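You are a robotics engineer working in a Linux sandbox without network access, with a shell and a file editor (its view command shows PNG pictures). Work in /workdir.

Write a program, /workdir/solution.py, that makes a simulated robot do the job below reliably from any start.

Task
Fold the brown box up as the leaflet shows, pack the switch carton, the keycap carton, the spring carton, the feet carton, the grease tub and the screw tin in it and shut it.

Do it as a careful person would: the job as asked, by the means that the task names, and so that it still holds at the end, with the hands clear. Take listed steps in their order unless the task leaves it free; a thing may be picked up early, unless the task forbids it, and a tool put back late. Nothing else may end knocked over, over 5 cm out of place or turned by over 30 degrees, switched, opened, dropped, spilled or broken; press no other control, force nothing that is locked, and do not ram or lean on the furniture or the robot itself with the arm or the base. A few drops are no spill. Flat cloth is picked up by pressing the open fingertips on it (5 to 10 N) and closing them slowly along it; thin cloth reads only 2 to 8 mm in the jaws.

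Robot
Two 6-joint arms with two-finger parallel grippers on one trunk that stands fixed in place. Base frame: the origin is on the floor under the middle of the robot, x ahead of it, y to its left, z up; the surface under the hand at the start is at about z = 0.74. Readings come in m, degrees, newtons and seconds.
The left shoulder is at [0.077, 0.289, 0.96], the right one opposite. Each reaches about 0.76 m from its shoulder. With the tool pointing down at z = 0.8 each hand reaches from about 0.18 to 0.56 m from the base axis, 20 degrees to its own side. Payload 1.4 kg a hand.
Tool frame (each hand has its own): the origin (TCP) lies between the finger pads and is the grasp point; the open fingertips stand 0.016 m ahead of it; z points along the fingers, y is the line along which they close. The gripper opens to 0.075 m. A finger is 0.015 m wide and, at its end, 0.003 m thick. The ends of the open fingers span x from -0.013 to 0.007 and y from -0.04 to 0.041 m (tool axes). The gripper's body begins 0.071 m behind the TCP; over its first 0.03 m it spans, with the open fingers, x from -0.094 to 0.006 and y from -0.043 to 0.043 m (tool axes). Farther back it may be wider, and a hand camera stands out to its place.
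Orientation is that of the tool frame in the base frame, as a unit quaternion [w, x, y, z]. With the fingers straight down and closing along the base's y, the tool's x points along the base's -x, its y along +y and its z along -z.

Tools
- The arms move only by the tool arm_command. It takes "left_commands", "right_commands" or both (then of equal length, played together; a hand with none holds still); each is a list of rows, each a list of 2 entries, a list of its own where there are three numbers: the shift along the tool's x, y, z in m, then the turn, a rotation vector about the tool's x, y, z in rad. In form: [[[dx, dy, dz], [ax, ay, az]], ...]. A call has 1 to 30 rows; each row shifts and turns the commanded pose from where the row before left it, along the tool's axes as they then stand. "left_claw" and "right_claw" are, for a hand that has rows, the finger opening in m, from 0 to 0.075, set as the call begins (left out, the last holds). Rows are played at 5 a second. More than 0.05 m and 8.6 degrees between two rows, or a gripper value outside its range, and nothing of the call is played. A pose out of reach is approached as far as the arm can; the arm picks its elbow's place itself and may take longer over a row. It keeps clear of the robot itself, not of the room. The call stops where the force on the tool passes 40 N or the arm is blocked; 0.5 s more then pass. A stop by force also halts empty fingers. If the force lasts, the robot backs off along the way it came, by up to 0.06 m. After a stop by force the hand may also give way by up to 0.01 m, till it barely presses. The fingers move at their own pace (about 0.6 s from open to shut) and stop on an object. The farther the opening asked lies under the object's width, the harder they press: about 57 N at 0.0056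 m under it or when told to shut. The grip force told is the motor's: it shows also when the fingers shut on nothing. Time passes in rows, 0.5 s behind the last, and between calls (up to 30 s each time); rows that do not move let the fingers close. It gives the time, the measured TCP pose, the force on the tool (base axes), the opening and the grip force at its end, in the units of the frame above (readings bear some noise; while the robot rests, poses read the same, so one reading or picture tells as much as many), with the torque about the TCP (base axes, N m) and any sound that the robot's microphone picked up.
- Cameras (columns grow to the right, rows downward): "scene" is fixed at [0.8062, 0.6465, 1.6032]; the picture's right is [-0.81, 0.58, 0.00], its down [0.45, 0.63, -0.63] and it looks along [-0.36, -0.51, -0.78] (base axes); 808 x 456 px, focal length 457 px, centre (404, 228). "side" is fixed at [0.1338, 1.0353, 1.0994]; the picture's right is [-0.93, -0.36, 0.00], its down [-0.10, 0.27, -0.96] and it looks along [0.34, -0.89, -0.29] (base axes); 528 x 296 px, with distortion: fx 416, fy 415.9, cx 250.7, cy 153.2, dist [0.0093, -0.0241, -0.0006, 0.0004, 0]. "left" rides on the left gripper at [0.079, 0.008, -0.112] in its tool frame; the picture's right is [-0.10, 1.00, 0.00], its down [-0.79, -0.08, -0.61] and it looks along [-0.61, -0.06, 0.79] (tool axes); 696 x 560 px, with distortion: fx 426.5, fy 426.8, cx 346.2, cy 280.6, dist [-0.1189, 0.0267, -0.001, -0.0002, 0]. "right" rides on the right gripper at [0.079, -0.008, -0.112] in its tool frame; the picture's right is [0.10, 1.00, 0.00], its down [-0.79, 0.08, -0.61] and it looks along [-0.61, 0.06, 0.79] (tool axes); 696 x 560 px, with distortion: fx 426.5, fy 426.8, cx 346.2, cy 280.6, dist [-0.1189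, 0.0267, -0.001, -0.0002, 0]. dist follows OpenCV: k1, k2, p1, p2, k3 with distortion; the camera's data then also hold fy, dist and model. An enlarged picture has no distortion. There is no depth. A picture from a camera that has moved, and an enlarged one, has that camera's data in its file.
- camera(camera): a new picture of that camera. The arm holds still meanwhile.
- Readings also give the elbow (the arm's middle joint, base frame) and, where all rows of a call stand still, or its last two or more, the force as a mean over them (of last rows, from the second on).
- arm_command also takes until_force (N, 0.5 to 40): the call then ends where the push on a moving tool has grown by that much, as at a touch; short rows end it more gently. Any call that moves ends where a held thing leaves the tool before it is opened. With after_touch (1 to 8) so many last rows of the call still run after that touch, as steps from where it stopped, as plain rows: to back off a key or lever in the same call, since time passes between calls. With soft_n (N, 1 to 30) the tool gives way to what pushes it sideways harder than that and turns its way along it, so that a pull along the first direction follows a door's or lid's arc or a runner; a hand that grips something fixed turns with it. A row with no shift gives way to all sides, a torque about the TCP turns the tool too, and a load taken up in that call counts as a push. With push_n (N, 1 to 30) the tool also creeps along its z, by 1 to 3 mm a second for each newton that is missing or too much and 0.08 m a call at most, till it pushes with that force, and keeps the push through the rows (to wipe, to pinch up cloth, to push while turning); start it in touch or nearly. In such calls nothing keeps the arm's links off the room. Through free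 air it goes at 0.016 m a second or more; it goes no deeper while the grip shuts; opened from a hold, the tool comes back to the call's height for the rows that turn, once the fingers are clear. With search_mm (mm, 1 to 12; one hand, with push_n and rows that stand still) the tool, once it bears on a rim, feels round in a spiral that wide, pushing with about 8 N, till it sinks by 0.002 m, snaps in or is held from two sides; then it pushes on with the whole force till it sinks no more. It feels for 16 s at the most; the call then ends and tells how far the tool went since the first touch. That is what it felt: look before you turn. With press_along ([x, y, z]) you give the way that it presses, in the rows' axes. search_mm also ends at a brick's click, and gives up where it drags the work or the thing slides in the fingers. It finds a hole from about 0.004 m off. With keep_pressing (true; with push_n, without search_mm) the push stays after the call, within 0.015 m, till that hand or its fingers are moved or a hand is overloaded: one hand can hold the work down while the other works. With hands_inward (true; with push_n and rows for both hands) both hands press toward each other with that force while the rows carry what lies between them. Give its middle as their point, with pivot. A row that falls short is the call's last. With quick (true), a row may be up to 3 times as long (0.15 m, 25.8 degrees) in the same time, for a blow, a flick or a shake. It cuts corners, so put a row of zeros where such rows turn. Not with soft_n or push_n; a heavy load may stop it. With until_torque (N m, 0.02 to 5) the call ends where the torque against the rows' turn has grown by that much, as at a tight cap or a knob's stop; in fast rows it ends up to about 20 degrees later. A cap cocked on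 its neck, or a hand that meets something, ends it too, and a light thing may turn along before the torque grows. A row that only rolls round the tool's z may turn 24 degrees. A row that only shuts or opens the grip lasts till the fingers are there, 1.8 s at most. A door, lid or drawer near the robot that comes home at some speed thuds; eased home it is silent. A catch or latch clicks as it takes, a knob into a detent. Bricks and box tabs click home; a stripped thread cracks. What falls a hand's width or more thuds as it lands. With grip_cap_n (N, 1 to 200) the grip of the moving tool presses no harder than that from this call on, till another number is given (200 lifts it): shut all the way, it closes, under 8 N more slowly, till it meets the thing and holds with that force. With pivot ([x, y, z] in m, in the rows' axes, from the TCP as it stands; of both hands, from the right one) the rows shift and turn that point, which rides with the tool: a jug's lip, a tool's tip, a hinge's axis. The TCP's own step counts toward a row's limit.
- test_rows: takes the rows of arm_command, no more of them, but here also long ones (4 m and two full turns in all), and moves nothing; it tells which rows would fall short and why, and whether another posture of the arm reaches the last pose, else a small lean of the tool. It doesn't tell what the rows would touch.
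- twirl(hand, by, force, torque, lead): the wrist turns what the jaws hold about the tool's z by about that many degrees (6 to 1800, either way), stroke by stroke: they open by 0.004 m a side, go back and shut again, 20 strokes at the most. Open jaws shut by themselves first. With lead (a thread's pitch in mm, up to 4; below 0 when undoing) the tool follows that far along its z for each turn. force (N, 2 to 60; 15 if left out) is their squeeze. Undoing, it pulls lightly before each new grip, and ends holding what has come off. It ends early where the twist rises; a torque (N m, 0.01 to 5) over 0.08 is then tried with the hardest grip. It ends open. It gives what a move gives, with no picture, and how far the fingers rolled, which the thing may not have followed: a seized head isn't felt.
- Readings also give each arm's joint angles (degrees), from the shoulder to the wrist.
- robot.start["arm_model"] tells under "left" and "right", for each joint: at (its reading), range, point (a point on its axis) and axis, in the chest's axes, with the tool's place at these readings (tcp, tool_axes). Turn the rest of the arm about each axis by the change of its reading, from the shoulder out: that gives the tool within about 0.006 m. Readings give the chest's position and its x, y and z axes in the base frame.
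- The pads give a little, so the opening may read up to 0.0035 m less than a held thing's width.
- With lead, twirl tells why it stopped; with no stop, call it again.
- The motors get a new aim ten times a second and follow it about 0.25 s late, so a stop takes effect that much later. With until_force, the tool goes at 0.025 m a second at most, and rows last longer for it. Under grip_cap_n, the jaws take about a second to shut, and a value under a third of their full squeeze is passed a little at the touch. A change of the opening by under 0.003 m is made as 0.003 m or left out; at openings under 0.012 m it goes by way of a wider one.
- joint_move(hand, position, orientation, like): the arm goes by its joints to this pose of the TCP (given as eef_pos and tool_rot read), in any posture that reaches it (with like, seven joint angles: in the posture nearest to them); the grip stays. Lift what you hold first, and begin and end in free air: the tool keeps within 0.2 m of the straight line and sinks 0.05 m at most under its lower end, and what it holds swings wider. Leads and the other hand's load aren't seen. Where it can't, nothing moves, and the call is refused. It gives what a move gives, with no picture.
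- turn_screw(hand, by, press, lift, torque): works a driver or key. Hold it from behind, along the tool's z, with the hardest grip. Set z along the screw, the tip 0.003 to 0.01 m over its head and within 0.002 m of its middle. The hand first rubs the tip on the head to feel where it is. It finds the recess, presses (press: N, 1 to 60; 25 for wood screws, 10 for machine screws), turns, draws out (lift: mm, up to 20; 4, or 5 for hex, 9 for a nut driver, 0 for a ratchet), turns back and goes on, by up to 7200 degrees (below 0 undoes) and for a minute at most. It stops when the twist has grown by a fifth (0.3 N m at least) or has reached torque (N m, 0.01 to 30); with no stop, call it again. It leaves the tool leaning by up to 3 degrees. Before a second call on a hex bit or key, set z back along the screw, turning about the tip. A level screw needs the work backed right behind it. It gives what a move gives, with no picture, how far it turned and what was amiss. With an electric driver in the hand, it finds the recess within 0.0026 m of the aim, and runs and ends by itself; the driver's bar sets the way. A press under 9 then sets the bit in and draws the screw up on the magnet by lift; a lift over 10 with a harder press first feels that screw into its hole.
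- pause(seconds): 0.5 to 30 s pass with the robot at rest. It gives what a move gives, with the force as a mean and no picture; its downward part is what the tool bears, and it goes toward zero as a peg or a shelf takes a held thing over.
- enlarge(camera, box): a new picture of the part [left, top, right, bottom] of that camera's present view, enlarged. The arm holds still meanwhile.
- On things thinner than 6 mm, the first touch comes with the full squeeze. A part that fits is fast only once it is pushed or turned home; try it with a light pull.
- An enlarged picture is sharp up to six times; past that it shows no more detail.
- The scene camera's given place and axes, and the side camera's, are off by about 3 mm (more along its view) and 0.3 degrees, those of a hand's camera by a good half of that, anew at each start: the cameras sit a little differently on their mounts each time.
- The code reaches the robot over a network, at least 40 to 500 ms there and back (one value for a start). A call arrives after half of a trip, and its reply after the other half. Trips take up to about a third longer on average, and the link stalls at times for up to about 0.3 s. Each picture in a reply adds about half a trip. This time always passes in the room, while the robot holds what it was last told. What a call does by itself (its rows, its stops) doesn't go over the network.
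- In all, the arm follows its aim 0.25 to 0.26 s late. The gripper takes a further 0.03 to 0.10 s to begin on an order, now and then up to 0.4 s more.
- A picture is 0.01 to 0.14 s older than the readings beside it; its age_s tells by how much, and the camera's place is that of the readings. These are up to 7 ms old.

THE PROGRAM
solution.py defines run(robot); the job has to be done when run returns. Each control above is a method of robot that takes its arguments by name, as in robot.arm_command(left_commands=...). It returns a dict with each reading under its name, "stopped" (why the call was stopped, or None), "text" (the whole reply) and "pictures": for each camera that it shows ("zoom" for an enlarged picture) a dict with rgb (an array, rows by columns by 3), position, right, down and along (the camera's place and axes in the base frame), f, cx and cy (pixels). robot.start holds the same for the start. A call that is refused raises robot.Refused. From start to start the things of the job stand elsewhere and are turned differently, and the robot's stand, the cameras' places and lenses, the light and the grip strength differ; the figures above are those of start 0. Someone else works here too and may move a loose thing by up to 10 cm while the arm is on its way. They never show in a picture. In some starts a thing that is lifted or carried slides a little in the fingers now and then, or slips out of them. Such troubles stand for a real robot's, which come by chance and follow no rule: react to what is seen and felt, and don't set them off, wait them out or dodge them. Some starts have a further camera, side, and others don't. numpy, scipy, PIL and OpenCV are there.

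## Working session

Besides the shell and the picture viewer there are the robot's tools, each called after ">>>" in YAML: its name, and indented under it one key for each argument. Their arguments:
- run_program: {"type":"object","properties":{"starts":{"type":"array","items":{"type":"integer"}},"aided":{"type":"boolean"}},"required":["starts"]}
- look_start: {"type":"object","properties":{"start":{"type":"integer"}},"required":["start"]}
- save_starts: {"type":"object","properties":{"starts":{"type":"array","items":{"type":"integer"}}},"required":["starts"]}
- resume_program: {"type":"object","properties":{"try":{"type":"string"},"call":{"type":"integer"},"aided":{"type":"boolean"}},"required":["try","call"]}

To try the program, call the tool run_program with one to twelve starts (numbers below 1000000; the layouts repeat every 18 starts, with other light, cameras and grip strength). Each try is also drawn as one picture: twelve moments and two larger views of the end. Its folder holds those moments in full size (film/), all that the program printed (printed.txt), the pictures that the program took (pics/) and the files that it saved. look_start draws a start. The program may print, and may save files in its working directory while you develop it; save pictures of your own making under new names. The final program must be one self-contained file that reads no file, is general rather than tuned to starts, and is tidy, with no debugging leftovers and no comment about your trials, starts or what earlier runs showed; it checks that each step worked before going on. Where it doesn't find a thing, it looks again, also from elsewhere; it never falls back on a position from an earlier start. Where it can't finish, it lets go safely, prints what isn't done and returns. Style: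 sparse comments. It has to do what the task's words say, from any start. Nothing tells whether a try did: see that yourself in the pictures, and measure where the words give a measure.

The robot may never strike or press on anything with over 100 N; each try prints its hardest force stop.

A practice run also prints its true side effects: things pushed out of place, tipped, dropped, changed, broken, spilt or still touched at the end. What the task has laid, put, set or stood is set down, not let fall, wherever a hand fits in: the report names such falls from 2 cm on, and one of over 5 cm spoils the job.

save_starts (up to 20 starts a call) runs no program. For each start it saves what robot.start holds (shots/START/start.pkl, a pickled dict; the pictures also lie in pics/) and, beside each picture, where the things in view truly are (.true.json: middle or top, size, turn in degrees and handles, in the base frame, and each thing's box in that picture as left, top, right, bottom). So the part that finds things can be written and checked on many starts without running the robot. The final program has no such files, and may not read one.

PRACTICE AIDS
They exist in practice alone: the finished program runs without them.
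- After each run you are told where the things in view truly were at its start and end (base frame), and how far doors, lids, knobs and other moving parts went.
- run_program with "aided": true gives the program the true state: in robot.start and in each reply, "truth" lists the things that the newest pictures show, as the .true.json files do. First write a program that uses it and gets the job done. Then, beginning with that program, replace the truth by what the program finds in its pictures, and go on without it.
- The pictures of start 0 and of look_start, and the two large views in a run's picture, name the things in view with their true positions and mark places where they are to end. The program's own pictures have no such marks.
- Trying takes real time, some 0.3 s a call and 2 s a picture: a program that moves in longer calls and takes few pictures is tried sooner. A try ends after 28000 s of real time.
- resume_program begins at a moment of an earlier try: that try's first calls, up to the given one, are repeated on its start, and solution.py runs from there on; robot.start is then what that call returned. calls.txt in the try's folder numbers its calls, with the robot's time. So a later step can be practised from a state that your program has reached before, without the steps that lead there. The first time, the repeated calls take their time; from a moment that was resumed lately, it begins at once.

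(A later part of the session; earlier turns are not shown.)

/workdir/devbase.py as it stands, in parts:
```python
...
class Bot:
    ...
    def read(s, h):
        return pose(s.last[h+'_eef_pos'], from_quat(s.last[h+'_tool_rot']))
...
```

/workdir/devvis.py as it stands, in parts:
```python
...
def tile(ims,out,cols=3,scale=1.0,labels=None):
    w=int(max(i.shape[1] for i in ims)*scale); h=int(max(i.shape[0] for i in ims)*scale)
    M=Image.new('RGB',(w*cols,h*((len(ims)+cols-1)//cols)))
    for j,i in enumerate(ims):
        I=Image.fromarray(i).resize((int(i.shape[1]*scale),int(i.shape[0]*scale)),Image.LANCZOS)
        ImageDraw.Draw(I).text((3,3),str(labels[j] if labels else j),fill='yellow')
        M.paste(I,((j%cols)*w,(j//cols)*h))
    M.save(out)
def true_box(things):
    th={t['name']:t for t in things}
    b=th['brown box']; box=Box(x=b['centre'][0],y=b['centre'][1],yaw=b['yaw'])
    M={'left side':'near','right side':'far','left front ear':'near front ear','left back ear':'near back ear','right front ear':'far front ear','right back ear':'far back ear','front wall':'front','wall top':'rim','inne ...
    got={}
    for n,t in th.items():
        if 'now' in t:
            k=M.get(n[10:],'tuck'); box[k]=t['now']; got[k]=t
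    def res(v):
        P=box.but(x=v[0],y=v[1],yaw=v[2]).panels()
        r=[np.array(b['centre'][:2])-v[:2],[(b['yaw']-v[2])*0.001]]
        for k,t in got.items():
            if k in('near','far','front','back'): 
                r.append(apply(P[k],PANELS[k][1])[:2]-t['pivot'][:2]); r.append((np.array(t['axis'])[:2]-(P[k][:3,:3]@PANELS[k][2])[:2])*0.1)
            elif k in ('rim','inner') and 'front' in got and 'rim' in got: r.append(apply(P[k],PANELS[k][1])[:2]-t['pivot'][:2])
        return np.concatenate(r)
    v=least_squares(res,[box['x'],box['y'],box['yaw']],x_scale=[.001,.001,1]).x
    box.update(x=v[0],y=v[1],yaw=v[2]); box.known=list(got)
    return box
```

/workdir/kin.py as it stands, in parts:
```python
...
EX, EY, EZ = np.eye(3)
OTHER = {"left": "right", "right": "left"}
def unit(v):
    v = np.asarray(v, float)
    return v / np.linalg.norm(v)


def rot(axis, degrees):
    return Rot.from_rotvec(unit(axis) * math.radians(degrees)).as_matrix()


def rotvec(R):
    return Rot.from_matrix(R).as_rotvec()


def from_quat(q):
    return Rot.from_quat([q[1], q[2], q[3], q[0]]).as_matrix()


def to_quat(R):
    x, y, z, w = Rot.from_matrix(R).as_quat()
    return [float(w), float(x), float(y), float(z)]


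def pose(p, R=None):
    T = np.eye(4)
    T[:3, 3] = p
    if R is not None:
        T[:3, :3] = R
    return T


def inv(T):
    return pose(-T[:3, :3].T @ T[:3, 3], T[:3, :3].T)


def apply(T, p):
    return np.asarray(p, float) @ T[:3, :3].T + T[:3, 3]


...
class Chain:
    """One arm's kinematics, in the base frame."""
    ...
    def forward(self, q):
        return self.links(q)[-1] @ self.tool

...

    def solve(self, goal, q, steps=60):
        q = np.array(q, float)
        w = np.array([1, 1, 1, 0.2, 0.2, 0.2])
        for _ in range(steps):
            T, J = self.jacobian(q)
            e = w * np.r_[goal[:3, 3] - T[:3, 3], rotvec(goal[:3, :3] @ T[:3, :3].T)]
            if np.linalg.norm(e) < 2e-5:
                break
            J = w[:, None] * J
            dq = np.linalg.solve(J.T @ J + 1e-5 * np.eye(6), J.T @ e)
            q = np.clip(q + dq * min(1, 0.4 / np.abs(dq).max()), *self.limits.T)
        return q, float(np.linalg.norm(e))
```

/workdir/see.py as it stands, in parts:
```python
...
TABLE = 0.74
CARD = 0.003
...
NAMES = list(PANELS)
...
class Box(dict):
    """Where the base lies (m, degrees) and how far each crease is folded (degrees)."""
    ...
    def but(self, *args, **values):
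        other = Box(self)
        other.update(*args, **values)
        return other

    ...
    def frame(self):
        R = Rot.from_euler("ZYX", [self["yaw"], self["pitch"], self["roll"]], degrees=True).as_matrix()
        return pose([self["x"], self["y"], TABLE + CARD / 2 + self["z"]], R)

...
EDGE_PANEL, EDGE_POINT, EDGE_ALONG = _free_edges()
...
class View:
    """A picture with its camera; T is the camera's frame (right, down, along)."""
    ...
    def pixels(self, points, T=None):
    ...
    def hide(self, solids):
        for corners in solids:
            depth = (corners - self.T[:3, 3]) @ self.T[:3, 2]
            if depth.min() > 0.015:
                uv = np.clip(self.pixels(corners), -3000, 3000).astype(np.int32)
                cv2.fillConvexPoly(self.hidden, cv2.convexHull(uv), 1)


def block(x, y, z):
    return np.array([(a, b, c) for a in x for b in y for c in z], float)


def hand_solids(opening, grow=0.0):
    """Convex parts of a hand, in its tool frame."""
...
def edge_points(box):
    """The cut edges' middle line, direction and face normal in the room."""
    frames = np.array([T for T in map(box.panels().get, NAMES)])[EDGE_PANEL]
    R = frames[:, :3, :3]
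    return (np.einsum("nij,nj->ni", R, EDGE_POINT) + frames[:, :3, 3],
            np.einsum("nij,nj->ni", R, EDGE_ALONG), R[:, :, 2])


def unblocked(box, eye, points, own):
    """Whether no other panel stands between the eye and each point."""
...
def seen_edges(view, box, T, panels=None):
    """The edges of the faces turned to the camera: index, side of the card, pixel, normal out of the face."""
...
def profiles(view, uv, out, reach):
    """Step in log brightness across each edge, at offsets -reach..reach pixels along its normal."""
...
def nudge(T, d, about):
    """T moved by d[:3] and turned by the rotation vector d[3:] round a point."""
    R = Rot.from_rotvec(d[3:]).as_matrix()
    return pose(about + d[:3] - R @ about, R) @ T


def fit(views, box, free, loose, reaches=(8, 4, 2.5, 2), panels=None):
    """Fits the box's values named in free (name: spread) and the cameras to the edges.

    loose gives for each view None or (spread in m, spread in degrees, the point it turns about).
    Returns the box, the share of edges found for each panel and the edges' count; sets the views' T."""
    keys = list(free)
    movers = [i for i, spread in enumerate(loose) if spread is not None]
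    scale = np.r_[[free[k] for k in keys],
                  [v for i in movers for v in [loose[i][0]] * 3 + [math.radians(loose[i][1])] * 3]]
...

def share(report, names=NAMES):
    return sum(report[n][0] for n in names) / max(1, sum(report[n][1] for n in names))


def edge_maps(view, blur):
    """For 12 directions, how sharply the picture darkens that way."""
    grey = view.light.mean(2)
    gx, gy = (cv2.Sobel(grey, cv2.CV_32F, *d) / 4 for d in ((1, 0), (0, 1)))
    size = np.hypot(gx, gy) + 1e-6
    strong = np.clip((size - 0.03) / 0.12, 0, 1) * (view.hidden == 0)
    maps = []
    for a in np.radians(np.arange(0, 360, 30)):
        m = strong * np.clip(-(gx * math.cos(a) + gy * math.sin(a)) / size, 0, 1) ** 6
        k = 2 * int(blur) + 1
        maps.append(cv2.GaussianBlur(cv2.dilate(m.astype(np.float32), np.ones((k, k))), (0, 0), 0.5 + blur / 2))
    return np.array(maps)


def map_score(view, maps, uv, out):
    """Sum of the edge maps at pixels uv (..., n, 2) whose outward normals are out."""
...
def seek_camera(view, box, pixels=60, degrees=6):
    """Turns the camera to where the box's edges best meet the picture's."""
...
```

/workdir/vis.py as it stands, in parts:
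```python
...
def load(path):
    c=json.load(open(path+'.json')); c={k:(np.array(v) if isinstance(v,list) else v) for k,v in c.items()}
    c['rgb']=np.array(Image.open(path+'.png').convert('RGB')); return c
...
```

View /workdir/pics/a.png

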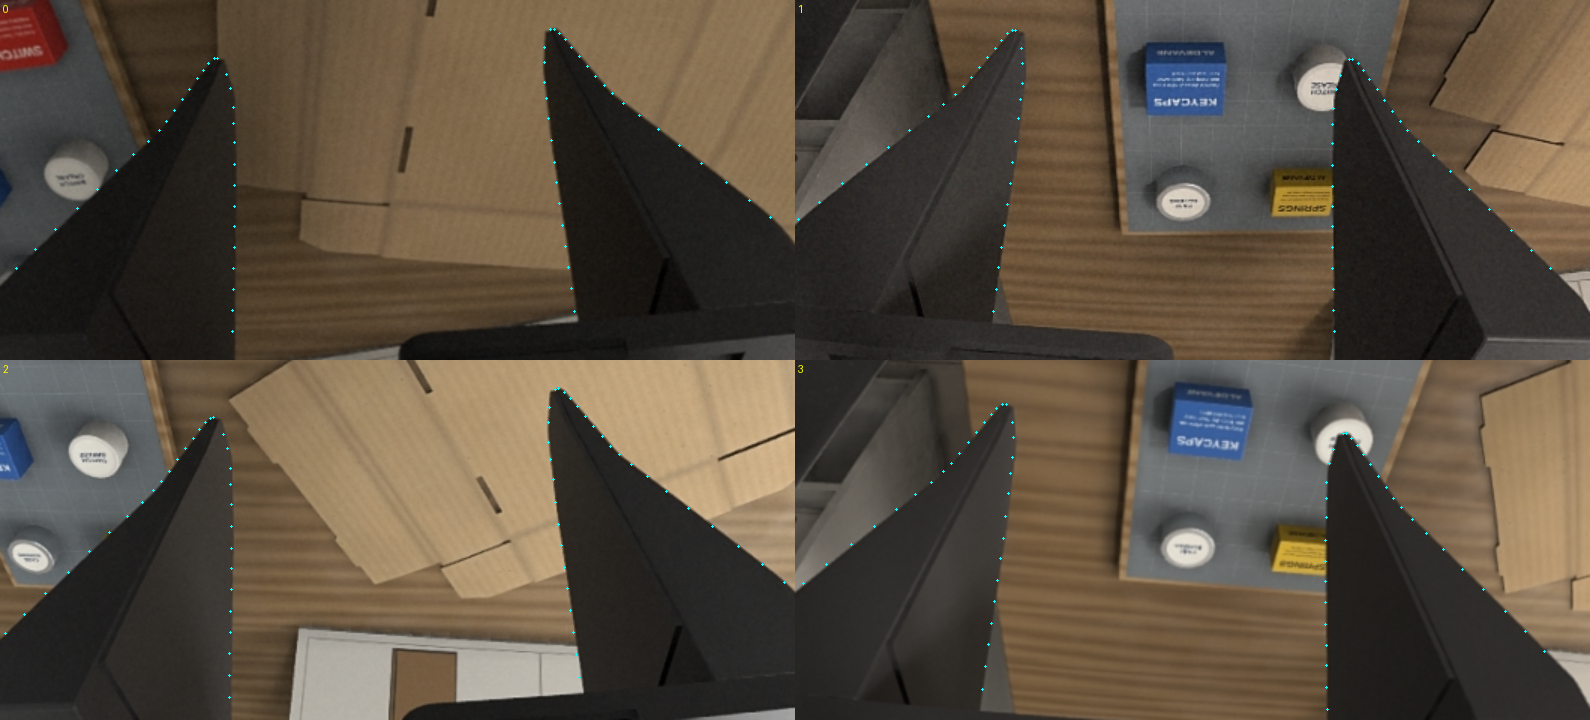

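```bash
cd /workdir; python3 - <<'E'
s=open('see.py').read()
a=s.index('def fit(views'); b=s.index('def share(')
new='''def adjust(views, model, count, reaches, panels=None):
    """Fits count unknowns of spread 1 so that the box's edges meet those in the pictures.

    model(x) gives the box and each view's camera frame. Returns x and, per view and
    panel, how many edge samples were found and how many were in sight."""
    x = np.zeros(count)
    for reach in reaches:
        box, cameras = model(x)
        matches = []
        for view, T in zip(views, cameras):
            index, side, uv, out = seen_edges(view, box, T, panels)
            shift, weight = find_steps(view, uv, out, reach, lambda step: np.maximum(step, -0.6 * step))
            matches.append((index, side, uv + shift[:, None] * out, out, weight))

        def misses(x):
            box, cameras = model(x)
            points, _, normal = edge_points(box)
            return np.concatenate([
                ((view.pixels(points[index] + normal[index] * side[:, None] * CARD / 2, T) - uv) * out).sum(1)
                for view, T, (index, side, uv, out, _) in zip(views, cameras, matches)])

        x = robust_step(misses, x, np.concatenate([m[4] for m in matches]), reach)
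    miss = np.split(np.abs(misses(x)), np.cumsum([len(m[0]) for m in matches])[:-1])
    report = np.array([[np.bincount(EDGE_PANEL[m[0]], w, len(NAMES)) for w in ((d < 1.3) * m[4], None)]
                       for m, d in zip(matches, miss)])
    for view, T in zip(views, model(x)[1]):
        view.T = T
    return x, report


def find_steps(view, uv, out, reach, strength_of):
    """How far along out the best brightness step lies from each pixel, and how clear it is."""
    if len(uv) == 0:
        return np.zeros(0), np.zeros(0)
    offsets, step = profiles(view, uv, out, reach)
    strength = strength_of(step.mean(2))
    best = (np.minimum(strength, 0.25 + 0.2 * strength) * np.exp(-0.5 * (offsets / reach) ** 2)).argmax(1)
    best = np.clip(best, 1, len(offsets) - 2)
    a, b, c = (strength[np.arange(len(best)), best + k] for k in (-1, 0, 1))
    shift = offsets[best] + 0.5 * np.clip((a - c) / np.minimum(2 * (a - 2 * b + c), -1e-6), -1, 1)
    return shift, np.clip((b - 0.02) / 0.08, 0, 1) * (b >= 0.97 * np.maximum(a, c))


def robust_step(misses, x, weights, reach):
    miss = misses(x)
    J = np.column_stack([(misses(x + 1e-3 * e) - miss) / 1e-3 for e in np.eye(len(x))])
    dx = np.zeros(len(x))
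    for width in np.geomspace(reach, max(0.25 * reach, 0.6), 6):
        w = weights / (1 + ((miss + J @ dx) / width) ** 2) ** 2 / (1 + width) ** 2
        dx = -np.linalg.solve(J.T @ (w[:, None] * J) + np.eye(len(x)), J.T @ (w * miss) + x)
    return x + dx


def fit(views, box, free, loose, reaches=(8, 5, 3, 2, 2), panels=None):
    """Fits the box's values named in free (name: spread) and the cameras.

    loose gives for each view None or (spread in m, spread in degrees, the point it turns about)."""
    keys = list(free)
    movers = [i for i, spread in enumerate(loose) if spread is not None]
    scale = np.r_[[free[k] for k in keys],
                  [v for i in movers for v in [loose[i][0]] * 3 + [math.radians(loose[i][1])] * 3]]
    starts = [view.T for view in views]

    def model(x):
        v = x * scale
        cameras = list(starts)
        for n, i in enumerate(movers):
            cameras[i] = nudge(starts[i], v[len(keys) + 6 * n:][:6], loose[i][2])
        return box.but({k: box[k] + d for k, d in zip(keys, v)}), cameras

    x, report = adjust(views, model, len(scale), reaches, panels)
    return model(x)[0], report


'''
s=s[:a]+new+s[b:]
a=s.index('def share('); b=s.index('def edge_maps')
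s=s[:a]+'''def share(report, names=NAMES):
    """The share of these panels' edges in sight that were found."""
    found, sought = report.reshape(-1, 2, len(NAMES))[:, :, [NAMES.index(n) for n in names]].sum((0, 2))
    return found / max(sought, 1)


'''+s[b:]
s+='''

def seek_box(view, box, span=0.16, degrees=45):
    """The place near the given one at which the box's edges best meet the picture's."""
    for step, turn, blur in ((0.007, 2.0, 2), (0.002, 0.6, 0)):
        maps = edge_maps(view, blur)
        shifts = np.arange(-span, span + 1e-6, step)
        shifts = np.array([(a, b, 0) for a in shifts for b in shifts])
        best = (-1, None)
        for yaw in box["yaw"] + np.arange(-degrees, degrees + 0.01, turn):
            turned = box.but(yaw=yaw)
            points, along, normal = edge_points(turned)
            side = np.sign(((view.T[:3, 3] - points) * normal).sum(1))
            points = points + normal * side[:, None] * CARD / 2
            keep = np.flatnonzero(unblocked(turned, view.T[:3, 3], points, EDGE_PANEL))[::2]
            points, along, side = points[keep], along[keep], side[keep]
            tangent = view.pixels(points + 0.001 * along) - view.pixels(points)
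            out = np.c_[-tangent[:, 1], tangent[:, 0]] * side[:, None]
            score = map_score(view, maps, view.pixels(points + shifts[:, None]), out)
            if score.max() > best[0]:
                dx, dy, _ = shifts[score.argmax()]
                best = (score.max(), turned.but(x=box["x"] + dx, y=box["y"] + dy))
        box, span, degrees = best[1], 1.5 * step, 1.5 * turn
    return box


def finger_outline(opening):
    """Samples of the fingers' outline as a hand camera sees it: point, direction, outward side."""
    points, along, sides = [], [], []
    outer = [(-50, 23), (-42, 19.8), (-32, 15.5), (-22, 11.4), (-14, 7.8), (-8, 6.4), (0, 5), (8, 3.6), (14, 2.5)]
    inner = [(14, -5.1), (8, -10.4), (0, -17.5), (-8, -23), (-16, -28.7), (-24, -33.5), (-32, -38.6)]
    half = opening * 500
    for s in (-1, 1):
        for line in ([(6.5, s * (half + t), z) for z, t in outer], [(x, s * half, z) for z, x in inner],
                     [(4, s * half, 14.3), (-4.1, s * half, 14.3)], [(6.5, s * (half + 2.2), 14.3), (6.5, s * (half + 0.8), 14.3)]):
            line = np.array(line) / 1000
            for a, b in zip(line[:-1], line[1:]):
                for u in (0.25, 0.75):
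                    points.append(a + u * (b - a)), along.append(unit(b - a)), sides.append(s)
    return np.array(points), np.array(along), np.array(sides)


def fit_mount(views, mount, opening):
    """The hand camera's true frame in the tool's, from where its pictures show the open fingers."""
    points, along, sides = finger_outline(opening)

    def camera(x):
        return nudge(mount, np.r_[x[:3] * 0.0018, x[3:] * 0.002], mount[:3, 3])

    x = np.zeros(6)
    for reach in (14, 10, 6, 4, 2, 2):
        uv = views[0].pixels(points, camera(x))
        tangent = views[0].pixels(points + 0.001 * along, camera(x)) - uv
        out = np.c_[-tangent[:, 1], tangent[:, 0]] * (sides / np.linalg.norm(tangent, axis=1))[:, None]
        found = [find_steps(view, uv, out, reach, lambda step: -step - 0.06) for view in views]

        def misses(x):
            moved = ((views[0].pixels(points, camera(x)) - uv) * out).sum(1)
            return np.concatenate([moved - shift for shift, _ in found])

        x = robust_step(misses, x, 4 * np.concatenate([weight for _, weight in found]) / len(views), 2 * reach)
    return camera(x)
'''
open('see.py','w').write(s)
E
cat > act.py <<'E'


# ---------------------------------------------------------------- the arms

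LAG = np.radians([0.25, 0.95, 0.8, 0.5, 0.4, 0.45])
OPEN = 0.075


class Trouble(Exception):
    """A step did not work."""


def between(A, B, u):
    turn = Rot.from_rotvec(u * rotvec(A[:3, :3].T @ B[:3, :3])).as_matrix()
    return pose(A[:3, 3] + u * (B[:3, 3] - A[:3, 3]), A[:3, :3] @ turn)


def line(A, B, step=0.03, degrees=7.0):
    """Poses from A (left out) to B, one a row."""
    angle = math.degrees(np.linalg.norm(rotvec(A[:3, :3].T @ B[:3, :3])))
    n = max(1, math.ceil(np.linalg.norm(B[:3, 3] - A[:3, 3]) / step), math.ceil(angle / degrees))
    return [between(A, B, (i + 1) / n) for i in range(n)]


def shifted(T, by):
    return pose(T[:3, 3] + by, T[:3, :3])


class Arm:
    """One arm: what it reads, what it was told, and how its true pose differs from both."""

    def __init__(self, name, start):
        self.name = name
        self.chain = Chain(start["arm_model"][name], pose(start["chest position"], np.array(start["chest axes"]).T))
        self.zero = np.zeros(6)
        self.fix = np.eye(4)
        self.claw = OPEN
        self.update(start)
        self.mount = inv(self.chain.forward(self.q)) @ View(start["pictures"][name]).told
        self.restart()

    def update(self, reply):
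        told = pose(reply[self.name + "_eef_pos"], from_quat(reply[self.name + "_tool_rot"]))
        self.q = self.chain.solve(told, np.radians(reply[self.name + "_joint angles"])[[0, 1, 3, 4, 5, 6]])[0]
        self.opening = reply[self.name + "_opening"]
        self.force = np.array(reply[self.name + "_contact_force"])

    def restart(self, q=None):
        self.want = (self.q if q is None else q).copy()
        self.lead = np.zeros(6)
        self.told = self.chain.forward(self.want)

    def true(self, q):
        return self.fix @ self.chain.forward(q + self.zero)

    @property
    def now(self):
        return self.true(self.q)

    @property
    def goal(self):
        return self.true(self.want)

    def joints(self, T, near):
        """The readings at which the tool truly is at T, and by how much it falls short."""
        limits = self.chain.limits + self.zero[:, None] + [0.03, -0.03]
        q, short = self.chain.solve(inv(self.fix) @ T, near + self.zero, limits)
        return q - self.zero, short

    def plan(self, path):
        q, out = self.want, []
        for T in path:
            q, short = self.joints(T, q)
            if short > 0.004:
                raise Trouble(f"the {self.name} hand can't reach {np.round(T[:3, 3], 3)}")
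            out.append(q)
        return out

    def aims(self, joints):
        """Poses to command for these joint readings, each joint led by its friction's lag."""
        out = []
        for q in joints:
            self.lead = np.clip(self.lead + 3 * (q - self.want), -LAG, LAG)
            self.want = q
            out.append(self.chain.forward(np.clip(q + self.lead, *(self.chain.limits + [0.01, -0.01]).T)))
        return out

    def solids(self, grow=0.006):
        T = self.now
        parts = [apply(T, part) for part in hand_solids(self.opening, grow)]
        parts.append(apply(T, block((-0.02, 0.105), (-0.025, 0.025), (-0.145, -0.1))))
        links = self.chain.links(self.q + self.zero)
        joints = [apply(links[j], self.chain.points[j]) for j in range(1, 6)]
        ball = block(*[(-0.04, 0.04)] * 3)
        return parts + [np.r_[a + ball, b + ball] for a, b in zip(joints[:-1], joints[1:])]


class Rig:
    """Moves both arms by true poses and takes pictures."""

    def __init__(self, robot):
        self.robot = robot
        self.arms = {name: Arm(name, robot.start) for name in OTHER}
        self.left, self.right = self.arms["left"], self.arms["right"]
        self.fixed = {name: View(picture) for name, picture in robot.start["pictures"].items() if name not in OTHER}
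        self.reply = None

    def call(self, control, **arguments):
        reply = getattr(self.robot, control)(**arguments)
        if "left_eef_pos" in reply:
            self.reply = reply
            for arm in self.arms.values():
                arm.update(reply)
        return reply

    def send(self, aims, claws, **options):
        """Plays commanded poses, a list for each moving arm."""
        rows = {arm: [] for arm in aims}
        for poses in zip(*aims.values()):
            n = max(len(line(arm.told, T, 0.048, 8.3)) for arm, T in zip(aims, poses))
            for arm, T in zip(aims, poses):
                for step in [between(arm.told, T, (i + 1) / n) for i in range(n)]:
                    d = inv(arm.told) @ step
                    rows[arm].append([d[:3, 3].tolist(), rotvec(d[:3, :3]).tolist()])
                    arm.told = step
        for arm, claw in claws.items():
            arm.claw = claw
        for i in range(0, len(next(iter(rows.values()))), 30):
            arguments = {arm.name + "_commands": rows[arm][i:i + 30] for arm in rows}
            if i == 0:
                arguments.update({arm.name + "_claw": float(claw) for arm, claw in claws.items()})
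            reply = self.call("arm_command", **arguments, **options)
            if reply["stopped"]:
                for arm in rows:
                    arm.restart()
                raise Trouble(f"a move was stopped: {reply['stopped']}")

    def play(self, paths, claws=None, **options):
        """Follows a list of true poses with each arm in paths, a pose a row."""
        claws = claws or {}
        plans = {arm: arm.plan(path) for arm, path in paths.items()}
        plans.update({arm: [arm.want] for arm in claws if arm not in plans})
        n = max(map(len, plans.values()))
        self.send({arm: arm.aims(plan + plan[-1:] * (n - len(plan))) for arm, plan in plans.items()}, claws, **options)

    def move(self, arm, *goals, step=0.03, degrees=7.0, claw=None, **options):
        path = [arm.goal]
        for T in goals:
            path += line(path[-1], T, step, degrees)
        self.play({arm: path[1:]}, {} if claw is None else {arm: claw}, **options)

    def grip(self, arm, claw, rows=3, **options):
        self.send({arm: [arm.told] * rows}, {arm: claw}, **options)

    def settle(self, arm, within=0.0008, tries=4):
        """In free air: works off what the joints' friction has left."""
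        for _ in range(tries):
            if np.linalg.norm(arm.now[:3, 3] - arm.goal[:3, 3]) < within:
                break
            miss = arm.want - arm.q
            way = np.sign(miss) * (np.abs(miss) > 0.001)
            held = (arm.lead + miss) * way
            arm.lead = np.where(way == 0, arm.lead, way * np.maximum(held, 0.75 * LAG))
            self.send({arm: [arm.chain.forward(arm.want + arm.lead)] * 2}, {})

    def swing(self, arm, T):
        """By the joints, through free air; also tells the arm its aim afresh."""
        q = arm.plan(line(arm.goal, T))[-1]
        aim = arm.chain.forward(q)
        self.call("joint_move", hand=arm.name, position=aim[:3, 3].tolist(), orientation=to_quat(aim[:3, :3]),
                  like=np.degrees(np.insert(q, 2, 0)).tolist())
        arm.restart(q)

    def picture(self, name, around=None, size=None):
        """A new view; of a fixed camera enlarged to size (m) round a point, if given."""
        if name in self.arms:
            arm = self.arms[name]
            view = View(self.call("camera", camera=name)["pictures"][name], arm.now @ arm.mount)
            view.q = arm.q
            view.hide([apply(arm.now, part) for part in hand_solids(arm.opening, 0.002)])
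            view.hide(self.arms[OTHER[name]].solids())
            return view
        whole = self.fixed[name]
        if around is None:
            view = View(self.call("camera", camera=name)["pictures"][name], whole.T)
        else:
            half = 0.5 * size * whole.f[0] / np.linalg.norm(around - whole.T[:3, 3]) * whole.size / whole.size[1]
            half = np.minimum(half, whole.size / 2 - 1)
            middle = np.clip(whole.pixels(around), half, whole.size - half)
            reply = self.call("enlarge", camera=name, box=[int(v) for v in np.r_[middle - half, middle + half]])
            view = View(reply["pictures"]["zoom"])
            view.T = whole.T @ inv(whole.told) @ view.told
        for arm in self.arms.values():
            view.hide(arm.solids())
        return view
E
python3 - <<'E'
s=open('/workdir/kin.py').read()
s=s.replace('def solve(self, goal, q, steps=60):\n        q = np.array(q, float)','def solve(self, goal, q, limits=None, steps=60):\n        q = np.array(q, float)\n        limits = self.limits + [-0.1, 0.1] if limits is None else limits').replace('*self.limits.T)','*limits.T)')
open('/workdir/kin.py','w').write(s)
E
cat > t6.py <<'E'
import pickle,sys
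for f in ('kin','see','act','devvis'): exec(open(f+'.py').read())
import json,glob
for s in range(18):
  st=pickle.load(open(f'shots/{s}/start.pkl','rb'))
  class R: start=st
  rig=Rig(R); v=rig.fixed['scene']
  for a in rig.arms.values(): v.hide(a.solids())
  t=time.time(); b=seek_box(v,Box(x=0.45,y=0.2)); t=time.time()-t
  b,rep=fit([v],b,dict(x=.01,y=.01,yaw=2),[None],reaches=(4,3,2,2))
  tb=true_box(json.load(open(f'shots/{s}/pics/000_scene.true.json'))['things'])
  m=[1000*(fit_mount([View(st['pictures'][h])],a.mount,a.opening)-a.mount)[:3,3] for h,a in rig.arms.items()]
  print(s,'err',np.array([1000*(b['x']-tb['x']),1000*(b['y']-tb['y']),b['yaw']-tb['yaw']]).round(1),'share %.2f'%share(rep),int(rep[0,1].sum()),'t %.1f'%t,np.round(m,1).ravel())
E
python3 t6.py
```

```text
0 err [ 1.5  3.2 -0.1] share 0.93 369 t 1.6 [-0.4  0.3 -1.6 -1.1 -1.2 -1.7]
1 err [5.9 6.9 0.5] share 0.89 369 t 1.4 [-1.8 -1.   1.1  2.7  0.5  1.6]
2 err [ 3.5  0.3 -0.1] share 0.78 369 t 1.4 [ 3.  -2.1 -3.3 -1.9 -0.7  2.6]
3 err [-6.6  0.6 -0. ] share 0.77 369 t 1.4 [-0.  -0.7  0.4  2.1  0.6 -1.1]
4 err [-5.2  7.1 -0.4] share 0.91 369 t 1.5 [ 0.3 -1.8  1.7 -1.3  0.3  1.5]
5 err [3.5 7.3 0.1] share 0.83 369 t 1.5 [ 2.6  1.4 -3.4 -0.3 -0.7  1.4]
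6 err [ -3.3 -11.8  -0.3] share 0.58 369 t 1.5 [-0.9  0.6 -0.3 -2.6  1.2 -0.5]
7 err [-0.5  0.1 -0. ] share 0.77 369 t 1.5 [-1.4  0.1  1.4  0.4  1.5 -0.2]
8 err [ 1.2 -3.  -0.2] share 0.74 369 t 1.5 [ 1.9  0.7 -2.5  0.6  0.4 -2. ]
9 err [ 2.6  1.5 -0. ] share 0.88 329 t 1.5 [-0.2 -2.   1.2  0.6  0.9 -0.7]
10 err [-2.5 -4.3  0. ] share 0.85 369 t 1.4 [-0.1 -1.9 -0.1  1.5  1.7  0.3]
11 err [-1.5  2.3 -0. ] share 0.84 369 t 1.4 [-1.2 -0.4  3.9 -0.  -1.3 -1.2]
12 err [ -5.3 -10.5  -0.3] share 0.60 261 t 1.4 [ 1.8 -1.1 -5.2  4.5  0.9 -4. ]
13 err [ 2.7  5.3 -0.2] share 0.89 369 t 1.4 [ 1.4 -0.2 -0.6 -2.5 -0.5  1.7]
14 err [-0.9  5.3 -0.1] share 0.87 369 t 1.4 [ 0.3 -0.6 -1.9  2.  -2.2 -5.1]
15 err [-4.2  8.9 -0.2] share 0.90 369 t 1.4 [-0.7  1.2  1.4  0.7  1.5  0.2]
16 err [-7.8  1.6  0.3] share 0.74 369 t 1.5 [-2.4  1.1  0.1 -1.7 -1.8 -0.7]
17 err [3.5 1.3 0.1] share 0.93 369 t 1.4 [ 0.2 -0.6 -0.2  0.5 -2.8  1.2]
```

```bash
cd /workdir; cat > job.py <<'E'


# ---------------------------------------------------------------- the job

TIP = np.array([0.0, 0.0, 0.0155])


def leaning(degrees, toward, y):
    """Tool axes: fingers down but leaning so that they point toward a compass angle; y is the closing line's angle."""
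    heading = rot(EZ, toward) @ EX
    return rot(np.cross(heading, EZ), degrees) @ frame(-EZ, rot(EZ, y) @ EX)


def at(point, R, tip=TIP):
    """The tool pose that puts its point tip at a point given in mm."""
    return pose(np.asarray(point, float) / 1000 - R @ tip, R)


class Job:
    def __init__(self, robot):
        self.rig = Rig(robot)
        self.left, self.right = self.rig.left, self.rig.right
        self.box = None

    def park(self, arm):
        s = 1 if arm is self.left else -1
        return pose([0.27, 0.42, 0.93] if s > 0 else [0.30, -0.25, 0.93], leaning(0, 0, 90))

    def survey(self):
        rig = self.rig
        scene = rig.fixed["scene"]
        rig.swing(self.right, self.park(self.right))
        rig.swing(self.left, self.park(self.left))
        scene = rig.picture("scene")
        box = seek_box(scene, Box(x=0.45, y=0.2))
        box, report = fit([scene], box, dict(x=0.01, y=0.01, yaw=2), [None], (4, 3, 2, 2))
        views = {}
        centre = pose([box["x"], box["y"], TABLE])
        stations = {
            self.left: [((-30, 130, 130), 0, 0, 0), ((-60, -10, 70), 0, 0, 10), ((-50, -60, 130), 10, 0, 90),
                        ((-20, 30, 90), 25, -60, 45), ((-40, 40, 110), 10, 0, 160), ((-30, 90, 90), 0, 0, 90)],
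            self.right: [((-50, -150, 120), 10, 60, 130), ((-30, -90, 80), 20, 60, 180), ((-20, -30, 100), 40, 60, 150),
                         ((-40, -60, 80), 35, 60, 70), ((-60, -120, 110), 30, 60, 220)]}
        for arm, places in stations.items():
            views[arm] = []
            for point, *angles in places:
                try:
                    rig.move(arm, centre @ at(point, leaning(*angles)), step=0.04)
                except Trouble as e:
                    log(e)
                    continue
                rig.grip(arm, OPEN, 1)
                views[arm].append(rig.picture(arm.name))
            rig.move(arm, self.park(arm), step=0.04)
            arm.mount = fit_mount(views[arm], arm.mount, arm.opening)
            for view in views[arm]:
                view.T = arm.true(view.q) @ arm.mount
                seek_camera(view, box)
                _, report = fit([view], box, {}, [(0.015, 3, view.T[:3, 3] + 0.15 * view.T[:3, 2])], (12, 8, 5, 3, 2, 2))
                view.good = share(report) > 0.55 and report[0, 1].sum() > 50
                log(arm.name, 'view', round(share(report), 2), report[0, 1].sum())
            views[arm] = [view for view in views[arm] if view.good]
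        self.calibrate(views, box)

    def calibrate(self, views, box):
        """Finds the joints' zero errors and the box's place from the hand cameras' fitted frames."""
        B = box.frame

        def misses(x):
            moved = box.but(x=box["x"] + 0.005 * x[0], y=box["y"] + 0.005 * x[1], yaw=box["yaw"] + 0.3 * x[2])
            out = [x]
            for arm, zero in zip(views, x[3:].reshape(2, 6) * np.radians([1, 1.5, 2, 3, 2, 3])):
                for view in views[arm]:
                    seen = moved.frame @ inv(B) @ view.T @ inv(arm.mount)
                    T = arm.chain.forward(view.q + zero)
                    out += [(seen[:3, 3] - T[:3, 3]) / 0.001, rotvec(seen[:3, :3] @ T[:3, :3].T) / 0.005]
            return np.concatenate(out)

        result = least_squares(misses, np.zeros(15), loss="soft_l1", f_scale=2)
        x = result.x
        log('calibration', x.round(2), result.fun[15:].reshape(-1, 6).round(1))
        self.box = box.but(x=box["x"] + 0.005 * x[0], y=box["y"] + 0.005 * x[1], yaw=box["yaw"] + 0.3 * x[2])
        for arm, zero in zip(views, x[3:].reshape(2, 6) * np.radians([1, 1.5, 2, 3, 2, 3])):
            arm.zero = zero
        scene = self.rig.picture("scene", self.box.frame[:3, 3] + [0, 0.07, 0], 0.5)
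        whole = self.rig.fixed["scene"]
        before = scene.T = self.box.frame @ inv(B) @ scene.T
        _, report = fit([scene], self.box, {}, [(0.004, 0.3, self.box.frame[:3, 3])])
        whole.T = scene.T @ inv(scene.told) @ whole.told
        log('scene', share(report))

    def locate(self, arm, free=None):
        """Corrects the arm's idea of its pose by what its camera shows of the box."""
        view = self.rig.picture(arm.name)
        before = view.T
        self.box, report = fit([view], self.box, free or {}, [(0.003, 0.5, arm.now[:3, 3])], (12, 8, 5, 3, 2, 2))
        change = view.T @ inv(before)
        log('locate', arm.name, round(share(report), 2), report[0, 1].sum(), 1000 * (apply(change, arm.now[:3, 3]) - arm.now[:3, 3]), np.degrees(rotvec(change[:3, :3])))
        arm.fix = change @ arm.fix
        return view
E
cat > dev.py <<'E'


import pickle, os
LOG = open('log.txt', 'w')
def log(*a):
    print(*[x.round(2) if isinstance(x, np.ndarray) else round(x, 4) if isinstance(x, float) else x for x in a], file=LOG, flush=True)
_call = Rig.call
def _counted(self, control, **k):
    self.calls = getattr(self, 'calls', 0) + 1
    r = _call(self, control, **k)
    if 'truth' in r: self.truth = r['truth']
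    if r.get('text'):
        for l in r['text'].split('\n'):
            if not l.startswith(('left_', 'right_', 'chest', 'clock', 'left joints', 'right joints', 'taken')) and 'times; it has' not in l: log('   TEXT', self.calls, l)
    return r
Rig.call = _counted
def _plain(o):
    if isinstance(o, Box): return ('Box', dict(o))
    if isinstance(o, View): return ('View', {k: v for k, v in o.__dict__.items() if k not in ('light',)})
    return ('raw', o)
def save(job, name):
    d = dict(calls=job.rig.calls, start=job.start0,
             arms={n: {k: v for k, v in a.__dict__.items() if k != 'chain'} for n, a in job.rig.arms.items()},
             fixed={n: v.T for n, v in job.rig.fixed.items()},
             job={k: _plain(v) for k, v in job.__dict__.items() if k not in ('rig', 'left', 'right', 'start0')})
    pickle.dump(d, open(f'ck_{name}.pkl', 'wb')); log('CHECKPOINT', name, 'call', job.rig.calls)
def begin(robot):
    if not RESUME:
        job = Job(robot); job.start0 = {k: v for k, v in robot.start.items()}; job.rig.calls = 0
        return job
    d = pickle.load(open(f'/workdir/runs/{RESUME[0]}/ck_{RESUME[1]}.pkl', 'rb'))
    class Fake:
        start = d['start']
    job = Job(Fake); job.rig.robot = robot; job.start0 = d['start']; job.rig.calls = d['calls']
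    for n, a in job.rig.arms.items(): a.__dict__.update(d['arms'][n])
    for n, T in d['fixed'].items(): job.rig.fixed[n].T = T
    for k, (kind, v) in d['job'].items(): setattr(job, k, Box(v) if kind == 'Box' else v)
    return job
SHOTS = []
def snap(job, label, around=(0, 0, 30), size=0.25, cams=('scene',), truth=True):
    for c in cams:
        v = job.rig.picture(c, apply(job.box.frame, np.array(around) / 1000), size) if c not in OTHER else job.rig.picture(c)
        SHOTS.append((label, v.rgb))
    msg = ''
    if truth and getattr(job.rig, 'truth', None):
        try:
            tb = true_box(job.rig.truth); b = [t for t in job.rig.truth if t['name'] == 'brown box'][0]
            msg = f"x {tb['x']:.4f} y {tb['y']:.4f} yaw {tb['yaw']:.1f} z {b['centre'][2]} tilt {b.get('tilt')} " + ' '.join(f'{k}={tb[k]:.0f}' for k in tb.known if abs(tb[k]) > 0.5)
            job.tb = tb
        except Exception as e: msg = repr(e)
    log(f'[{len(SHOTS) - 1}]', label, '|', msg)
def state(job, arm):
    Bi = inv(job.box.frame)
    log('    ', arm.name, 'tip', 1000 * apply(Bi @ arm.now, TIP), 'lag', 1000 * Bi[:3, :3] @ (apply(arm.now, TIP) - apply(arm.goal, TIP)), 'F', Bi[:3, :3] @ arm.force, 'open', 1000 * arm.opening, 'grip', (job.rig.reply or {}).get(arm.name + '_grasp_force'), 'q', np.degrees(arm.q).round())
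def finish(cols=3, width=540):
    if SHOTS:
        ims = [cv2.resize(s[1], None, fx=width / s[1].shape[1], fy=width / s[1].shape[1], interpolation=cv2.INTER_AREA) if s[1].shape[1] / s[1].shape[0] > 1.5 else cv2.resize(s[1][:440], (int(width * 0.564 * 696 / 440), int(width * 0.564)), interpolation=cv2.INTER_AREA) for s in SHOTS]
        for k in range(0, len(ims), 12):
            tile(ims[k:k + 12], f'sheet{k // 12}.png', cols, 1.0, [f'{i} {s[0]}' for i, s in enumerate(SHOTS)][k:k + 12])
        for i, s in enumerate(SHOTS): Image.fromarray(s[1]).save(f'shot{i}.jpg', quality=90)
def run(robot):
    import traceback
    job = begin(robot)
    try:
        experiment(job)
    except Exception:
        log(traceback.format_exc()[-900:]); print('FAILED')
    finally:
        finish()
E
cat > mk.sh <<'E'
#!/bin/bash
# usage: mk.sh exp.py [run checkpoint]
cd /workdir
if [ -n "$2" ]; then R="('$2','$3')"; grep -h "CHECKPOINT $3 " runs/$2/log.txt; else R=None; fi
(cat kin.py see.py act.py job.py devvis.py dev.py; echo "RESUME=$R"; cat $1) > solution.py
python3 -m py_compile solution.py
E
chmod +x mk.sh
cat > e1.py <<'E'
def experiment(job):
    rig=job.rig; L=job.left
    job.survey(); log(job.box['x'],job.box['y'],job.box['yaw']); snap(job,'surveyed')
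    save(job,'surveyed')
    B=job.box.frame
    R=rot(EY,-2.3)@leaning(0,0,0)
    inner=TIP+[0,0.0375,0]
    T0=B@at((-82,0,1.5),R,inner)
    rig.move(L,shifted(T0,0.06*EZ)); rig.settle(L); state(job,L); job.locate(L)
    rig.move(L,shifted(T0,0.01*EZ),step=0.015); state(job,L); rig.settle(L); state(job,L); job.locate(L)
    rig.move(L,shifted(T0,0.01*EZ)); rig.settle(L); state(job,L)
    save(job,'above')
    for dz in (0.005,0.002,0,-0.002,-0.004,-0.007,-0.01):
        rig.move(L,shifted(T0,dz*EZ),step=0.002); state(job,L)
    snap(job,'down',(-130,0,10),0.15,('scene','left'))
    def tool(op,ang,press=0.01):
        return shifted(B@at((-82,0,1.5),rot(EY,ang)@leaning(0,0,0),TIP+[0,op/2,0]),-press*EZ)
    rig.move(L,tool(0.070,-2.3),claw=0.070); state(job,L); snap(job,'70',(-130,0,10),0.15)
    for op,ang in ((0.067,1),(0.064,6),(0.061,11),(0.058,16)):
        rig.move(L,tool(op,ang),claw=op,degrees=2); state(job,L); snap(job,f'{op}',(-130,0,10),0.15)
    for op,ang in ((0.05,20),(0.04,20),(0.03,15),(0.022,5)):
        rig.move(L,tool(op,ang),claw=op,degrees=2); state(job,L); snap(job,f'{op}',(-130,0,10),0.15)
E
./mk.sh e1.py
```

```text
(no output)
```

>>> run_program:
  starts: [4]
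  aided: true

```text
start 4: the program ran to its end; ended at 94 s after 77 calls; force stops 0; side effects: parcel is still touched; picture: runs/005_start4/film.png
truly, at the start (base frame, m): brown box middle [0.457, 0.197, 0.741], turned -11.0 degrees; switch carton middle [0.389, -0.084, 0.762], turned -93.0 degrees; brown box inside top [0.457, 0.199, 0.743], turned -11.0 degrees; keycap carton middle [0.479, -0.169, 0.763], turned -93.0 degrees; spring carton middle [0.579, -0.095, 0.761], turned -93.0 degrees; feet carton middle [0.384, -0.164, 0.761], turned -93.0 degrees; grease tub middle [0.484, -0.089, 0.762], turned -93.0 degrees; screw tin middle [0.574, -0.175, 0.761], turned -93.0 degrees; brown box left front ear middle [0.311, 0.115, 0.741], turned to -0.0 degrees (shut 90.0, open 0.0); brown box left side middle [0.331, 0.221, 0.741], turned to 0.0 degrees (shut 90.0, open 0.0); brown box front wall middle [0.437, 0.091, 0.741], turned to -0.0 degrees (shut 90.0, open 0.0); brown box wall top middle [0.431, 0.061, 0.741], turned to -0.0 degrees (shut 90.0, open 0.0); brown box inner wall middle [0.426, 0.032, 0.741], turned to -0.0 degrees (shut 90.0, open 0.0); brown box left back ear middle [0.351, 0.326, 0.741], turned to 0.0 degrees (shut 90.0, open 0.0); brown box back wall middle [0.477, 0.303, 0.741], turned to -0.0 degrees (shut 90.0, open 0.0); brown box right front ear middle [0.563, 0.068, 0.741], turned to -0.0 degrees (shut 90.0, open 0.0)
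truly, at the end (base frame, m): brown box middle [0.455, 0.197, 0.741], turned -11.0 degrees; switch carton middle [0.389, -0.084, 0.762], turned -93.0 degrees; brown box inside top [0.455, 0.198, 0.743], turned -11.0 degrees; keycap carton middle [0.479, -0.169, 0.763], turned -93.0 degrees; spring carton middle [0.579, -0.095, 0.761], turned -93.0 degrees; feet carton middle [0.384, -0.164, 0.761], turned -93.0 degrees; grease tub middle [0.484, -0.089, 0.762], turned -93.0 degrees; screw tin middle [0.574, -0.175, 0.761], turned -93.0 degrees; brown box left side middle [0.329, 0.221, 0.742], turned to 0.0 degrees (shut 90.0, open 0.0); brown box left back ear middle [0.349, 0.327, 0.742], turned to 0.0 degrees (shut 90.0, open 0.0); brown box left front ear middle [0.308, 0.116, 0.742], turned to 0.0 degrees (shut 90.0, open 0.0); brown box back wall middle [0.475, 0.303, 0.741], turned to 0.0 degrees (shut 90.0, open 0.0); brown box front wall middle [0.434, 0.09, 0.742], turned to 0.0 degrees (shut 90.0, open 0.0); brown box wall top middle [0.428, 0.061, 0.742], turned to -0.0 degrees (shut 90.0, open 0.0); brown box inner wall middle [0.423, 0.032, 0.742], turned to -0.0 degrees (shut 90.0, open 0.0); brown box left lid wing middle [0.38, 0.43, 0.741], turned to 0.0 degrees (shut 90.0, open 0.0)
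truly, parts that move: brown box left front ear turns from 90 (shut) to 0 (open) degrees: -0 at the start, -0 to -0 on the way, 0 at the end; brown box left side turns from 90 (shut) to 0 (open) degrees: 0 at the start, 0 to 10.7 on the way, 0 at the end; brown box front wall turns from 90 (shut) to 0 (open) degrees: -0 at the start, -0 to -0 on the way, 0 at the end; brown box wall top turns from 90 (shut) to 0 (open) degrees: -0 at the start, -0 to -0 on the way, -0 at the end; brown box inner wall turns from 90 (shut) to 0 (open) degrees: -0 at the start, -0 to -0 on the way, -0 at the end; brown box left back ear turns from 90 (shut) to 0 (open) degrees: 0 at the start, 0 to 0 on the way, 0 at the end; brown box back wall turns from 90 (shut) to 0 (open) degrees: -0 at the start, -0 to -0 on the way, 0 at the end; brown box right front ear turns from 90 (shut) to 0 (open) degrees: -0 at the start, -0 to -0 on the way, -0 at the end
```

```bash
cd /workdir; cat runs/005_start4/log.txt | cut -c1-200
```

```text
left view 0.8 155.0
left view 0.65 56.0
left view 0.9 145.0
left view 0.8 180.0
left view 0.91 94.0
left view 0.81 149.0
right view 0.82 240.0
right view 0.79 156.0
right view 0.93 205.0
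right view 0.87 150.0
right view 0.82 213.0
calibration [ 2.07 -2.94 -2.38  0.86 -0.43  0.29 -0.82 -0.05  0.68 -1.45  0.37 -0.09  0.62  0.36  0.81] [[-0.3  1.6  0.1 -0.7 -0.7  1.2]
 [ 2.9 -3.7 -0.3  5.6  8.1 -1.6]
 [-2.1 -0.2 -1.3  0.1 -1.3  0.5]
 [-1.2 -0.1  0.7  0.5 -0.1 -0.4]
 [-0.1 -0.6  1.3  0.1 -0.3 -0. ]
 [ 0.1  1.4 -0.7 -1.1 -0.7  0.5]
 [ 1.4  0.5  1.2  0.2 -0.8 -0.9]
 [ 0.8 -0.3  0.4  0.1  0.1 -0.5]
 [ 0.2 -0.5 -0.4 -0.4  0.9  0.3]
 [-1.1  1.2 -0.8 -0.7 -0.3  1.3]
 [-0.3 -0.1 -0.1  0.2  0.5 -0.1]]
scene 0.7605
0.4622 0.19 -11.6655
[0] surveyed | x 0.4569 y 0.1971 yaw -10.6 z 0.741 tilt 0 
CHECKPOINT surveyed call 40
     left tip [-119.25   -0.09   59.28] lag [ 0.22 -0.09 -0.71] F [ 1.1  -0.39 -0.5 ] open 75.0 grip 0.1 q [ 24.  18. 125.  38.  91. -78.]
locate left 0.82 88.0 [-1.24 -0.59  1.23] [ 0.01 -0.1  -0.02]
     left tip [-123.92    0.05    6.84] lag [-4.45  0.05 -3.15] F [ 0.85 -1.15 -0.3 ] open 75.0 grip 0.0 q [ 24.  26. 128.  27.  90. -79.]
     left tip [-119.21   -0.03    9.38] lag [ 0.26 -0.03 -0.62] F [-0.69 -0.14 -0.2 ] open 75.0 grip 0.1 q [ 24.  26. 128.  27.  91. -79.]
locate left 0.91 43.0 [ 0.04  0.5  -0.25] [0.05 0.04 0.16]
     left tip [-119.4    -0.07    9.62] lag [ 0.07 -0.07 -0.38] F [ 0.76  0.26 -1.1 ] open 75.0 grip 0.0 q [ 24.  26. 128.  27.  90. -79.]
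CHECKPOINT above call 50
     left tip [-124.2     1.34    0.94] lag [-4.73  1.33 -4.05] F [-1.55  0.09  1.5 ] open 75.0 grip 0.1 q [ 24.  27. 128.  25.  90. -79.]
     left tip [-124.2     0.9     0.86] lag [-4.73  0.9  -1.14] F [-0.04  0.2   2.7 ] open 75.0 grip 0.1 q [ 24.  27. 128.  25.  90. -79.]
     left tip [-124.25    1.02    0.65] lag [-4.77  1.02  0.65] F [-0.96 -0.81  6.  ] open 74.9 grip 0.1 q [ 24.  28. 128.  25.  90. -79.]
     left tip [-124.12    0.99    0.55] lag [-4.65  0.99  2.55] F [-2.47 -0.41  7.4 ] open 74.8 grip 0.0 q [ 24.  28. 128.  25.  91. -79.]
     left tip [-124.06    1.21    0.45] lag [-4.59  1.21  4.45] F [-3.74 -0.67  9.9 ] open 74.8 grip 0.1 q [ 24.  28. 128.  25.  91. -79.]
     left tip [-123.98    1.33    0.35] lag [-4.51  1.33  7.36] F [-3.66 -1.06 13.2 ] open 74.8 grip 0.0 q [ 24.  28. 128.  25.  91. -79.]
     left tip [-124.03    1.56    0.34] lag [-4.56  1.56 10.35] F [-3.34 -1.61 14.9 ] open 74.8 grip 0.1 q [ 24.  28. 128.  25.  91. -79.]
[2] down | x 0.4569 y 0.1971 yaw -10.6 z 0.741 tilt 0 
     left tip [-120.91    2.22    0.88] lag [-3.93  2.21 10.78] F [-6.05 -1.86 12.8 ] open 69.4 grip 0.1 q [ 24.  28. 127.  27.  91. -79.]
[3] 70 | x 0.4569 y 0.1971 yaw -10.6 z 0.741 tilt 0 
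     left tip [-119.73    2.11    2.82] lag [-4.23  2.11 10.74] F [-5.39 -1.11 10.6 ] open 67.2 grip 4.4 q [ 24.  30. 123.  32.  91. -79.]
[4] 0.067 | x 0.4569 y 0.1971 yaw -10.6 z 0.741 tilt 0 near=4
     left tip [-119.92    1.93    6.5 ] lag [-6.09  1.93 11.65] F [-4.83 -1.81  9.9 ] open 64.9 grip 4.7 q [ 24.  34. 116.  40.  90. -80.]
[5] 0.064 | x 0.4577 y 0.1972 yaw -10.5 z 0.741 tilt 0 near=11
     left tip [-119.05    1.62    9.46] lag [-7.11  1.62 12.14] F [-3.8  -0.89  8.4 ] open 60.6 grip 0.1 q [ 23.  38. 110.  48.  89. -80.]
[6] 0.061 | x 0.4596 y 0.1967 yaw -10.4 z 0.741 tilt 0 
     left tip [-117.46    1.34   12.57] lag [-7.58  1.34 13.07] F [-2.57  0.08  7.2 ] open 57.3 grip 0.0 q [ 22.  42. 102.  56.  88. -81.]
[7] 0.058 | x 0.4591 y 0.1967 yaw -10.4 z 0.741 tilt 0 
     left tip [-114.91    1.64   14.03] lag [-9.42  1.64 13.98] F [-2.19 -0.25  5.8 ] open 50.0 grip 0.1 q [ 22.  46.  96.  63.  87. -81.]
[8] 0.05 | x 0.4579 y 0.1966 yaw -10.5 z 0.741 tilt 0 
     left tip [-112.01    1.09   12.26] lag [-11.21   1.09  13.92] F [-2.15 -1.46  6.8 ] open 39.7 grip 0.0 q [ 22.  47.  94.  64.  87. -81.]
[9] 0.04 | x 0.4568 y 0.1966 yaw -10.9 z 0.741 tilt 0 
     left tip [-108.68   -0.16    8.47] lag [-12.19  -0.16  13.09] F [-0.24 -1.79  7.1 ] open 29.4 grip 0.0 q [ 22.  44. 100.  56.  87. -81.]
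[10] 0.03 | x 0.4557 y 0.1970 yaw -10.9 z 0.741 tilt 0 
     left tip [-106.88    1.05    4.62] lag [-13.92   1.05  12.16] F [-1.09 -1.65  8.4 ] open 22.1 grip 0.0 q [ 23.  36. 113.  42.  89. -80.]
[11] 0.022 | x 0.4547 y 0.1970 yaw -10.9 z 0.741 tilt 0 
```

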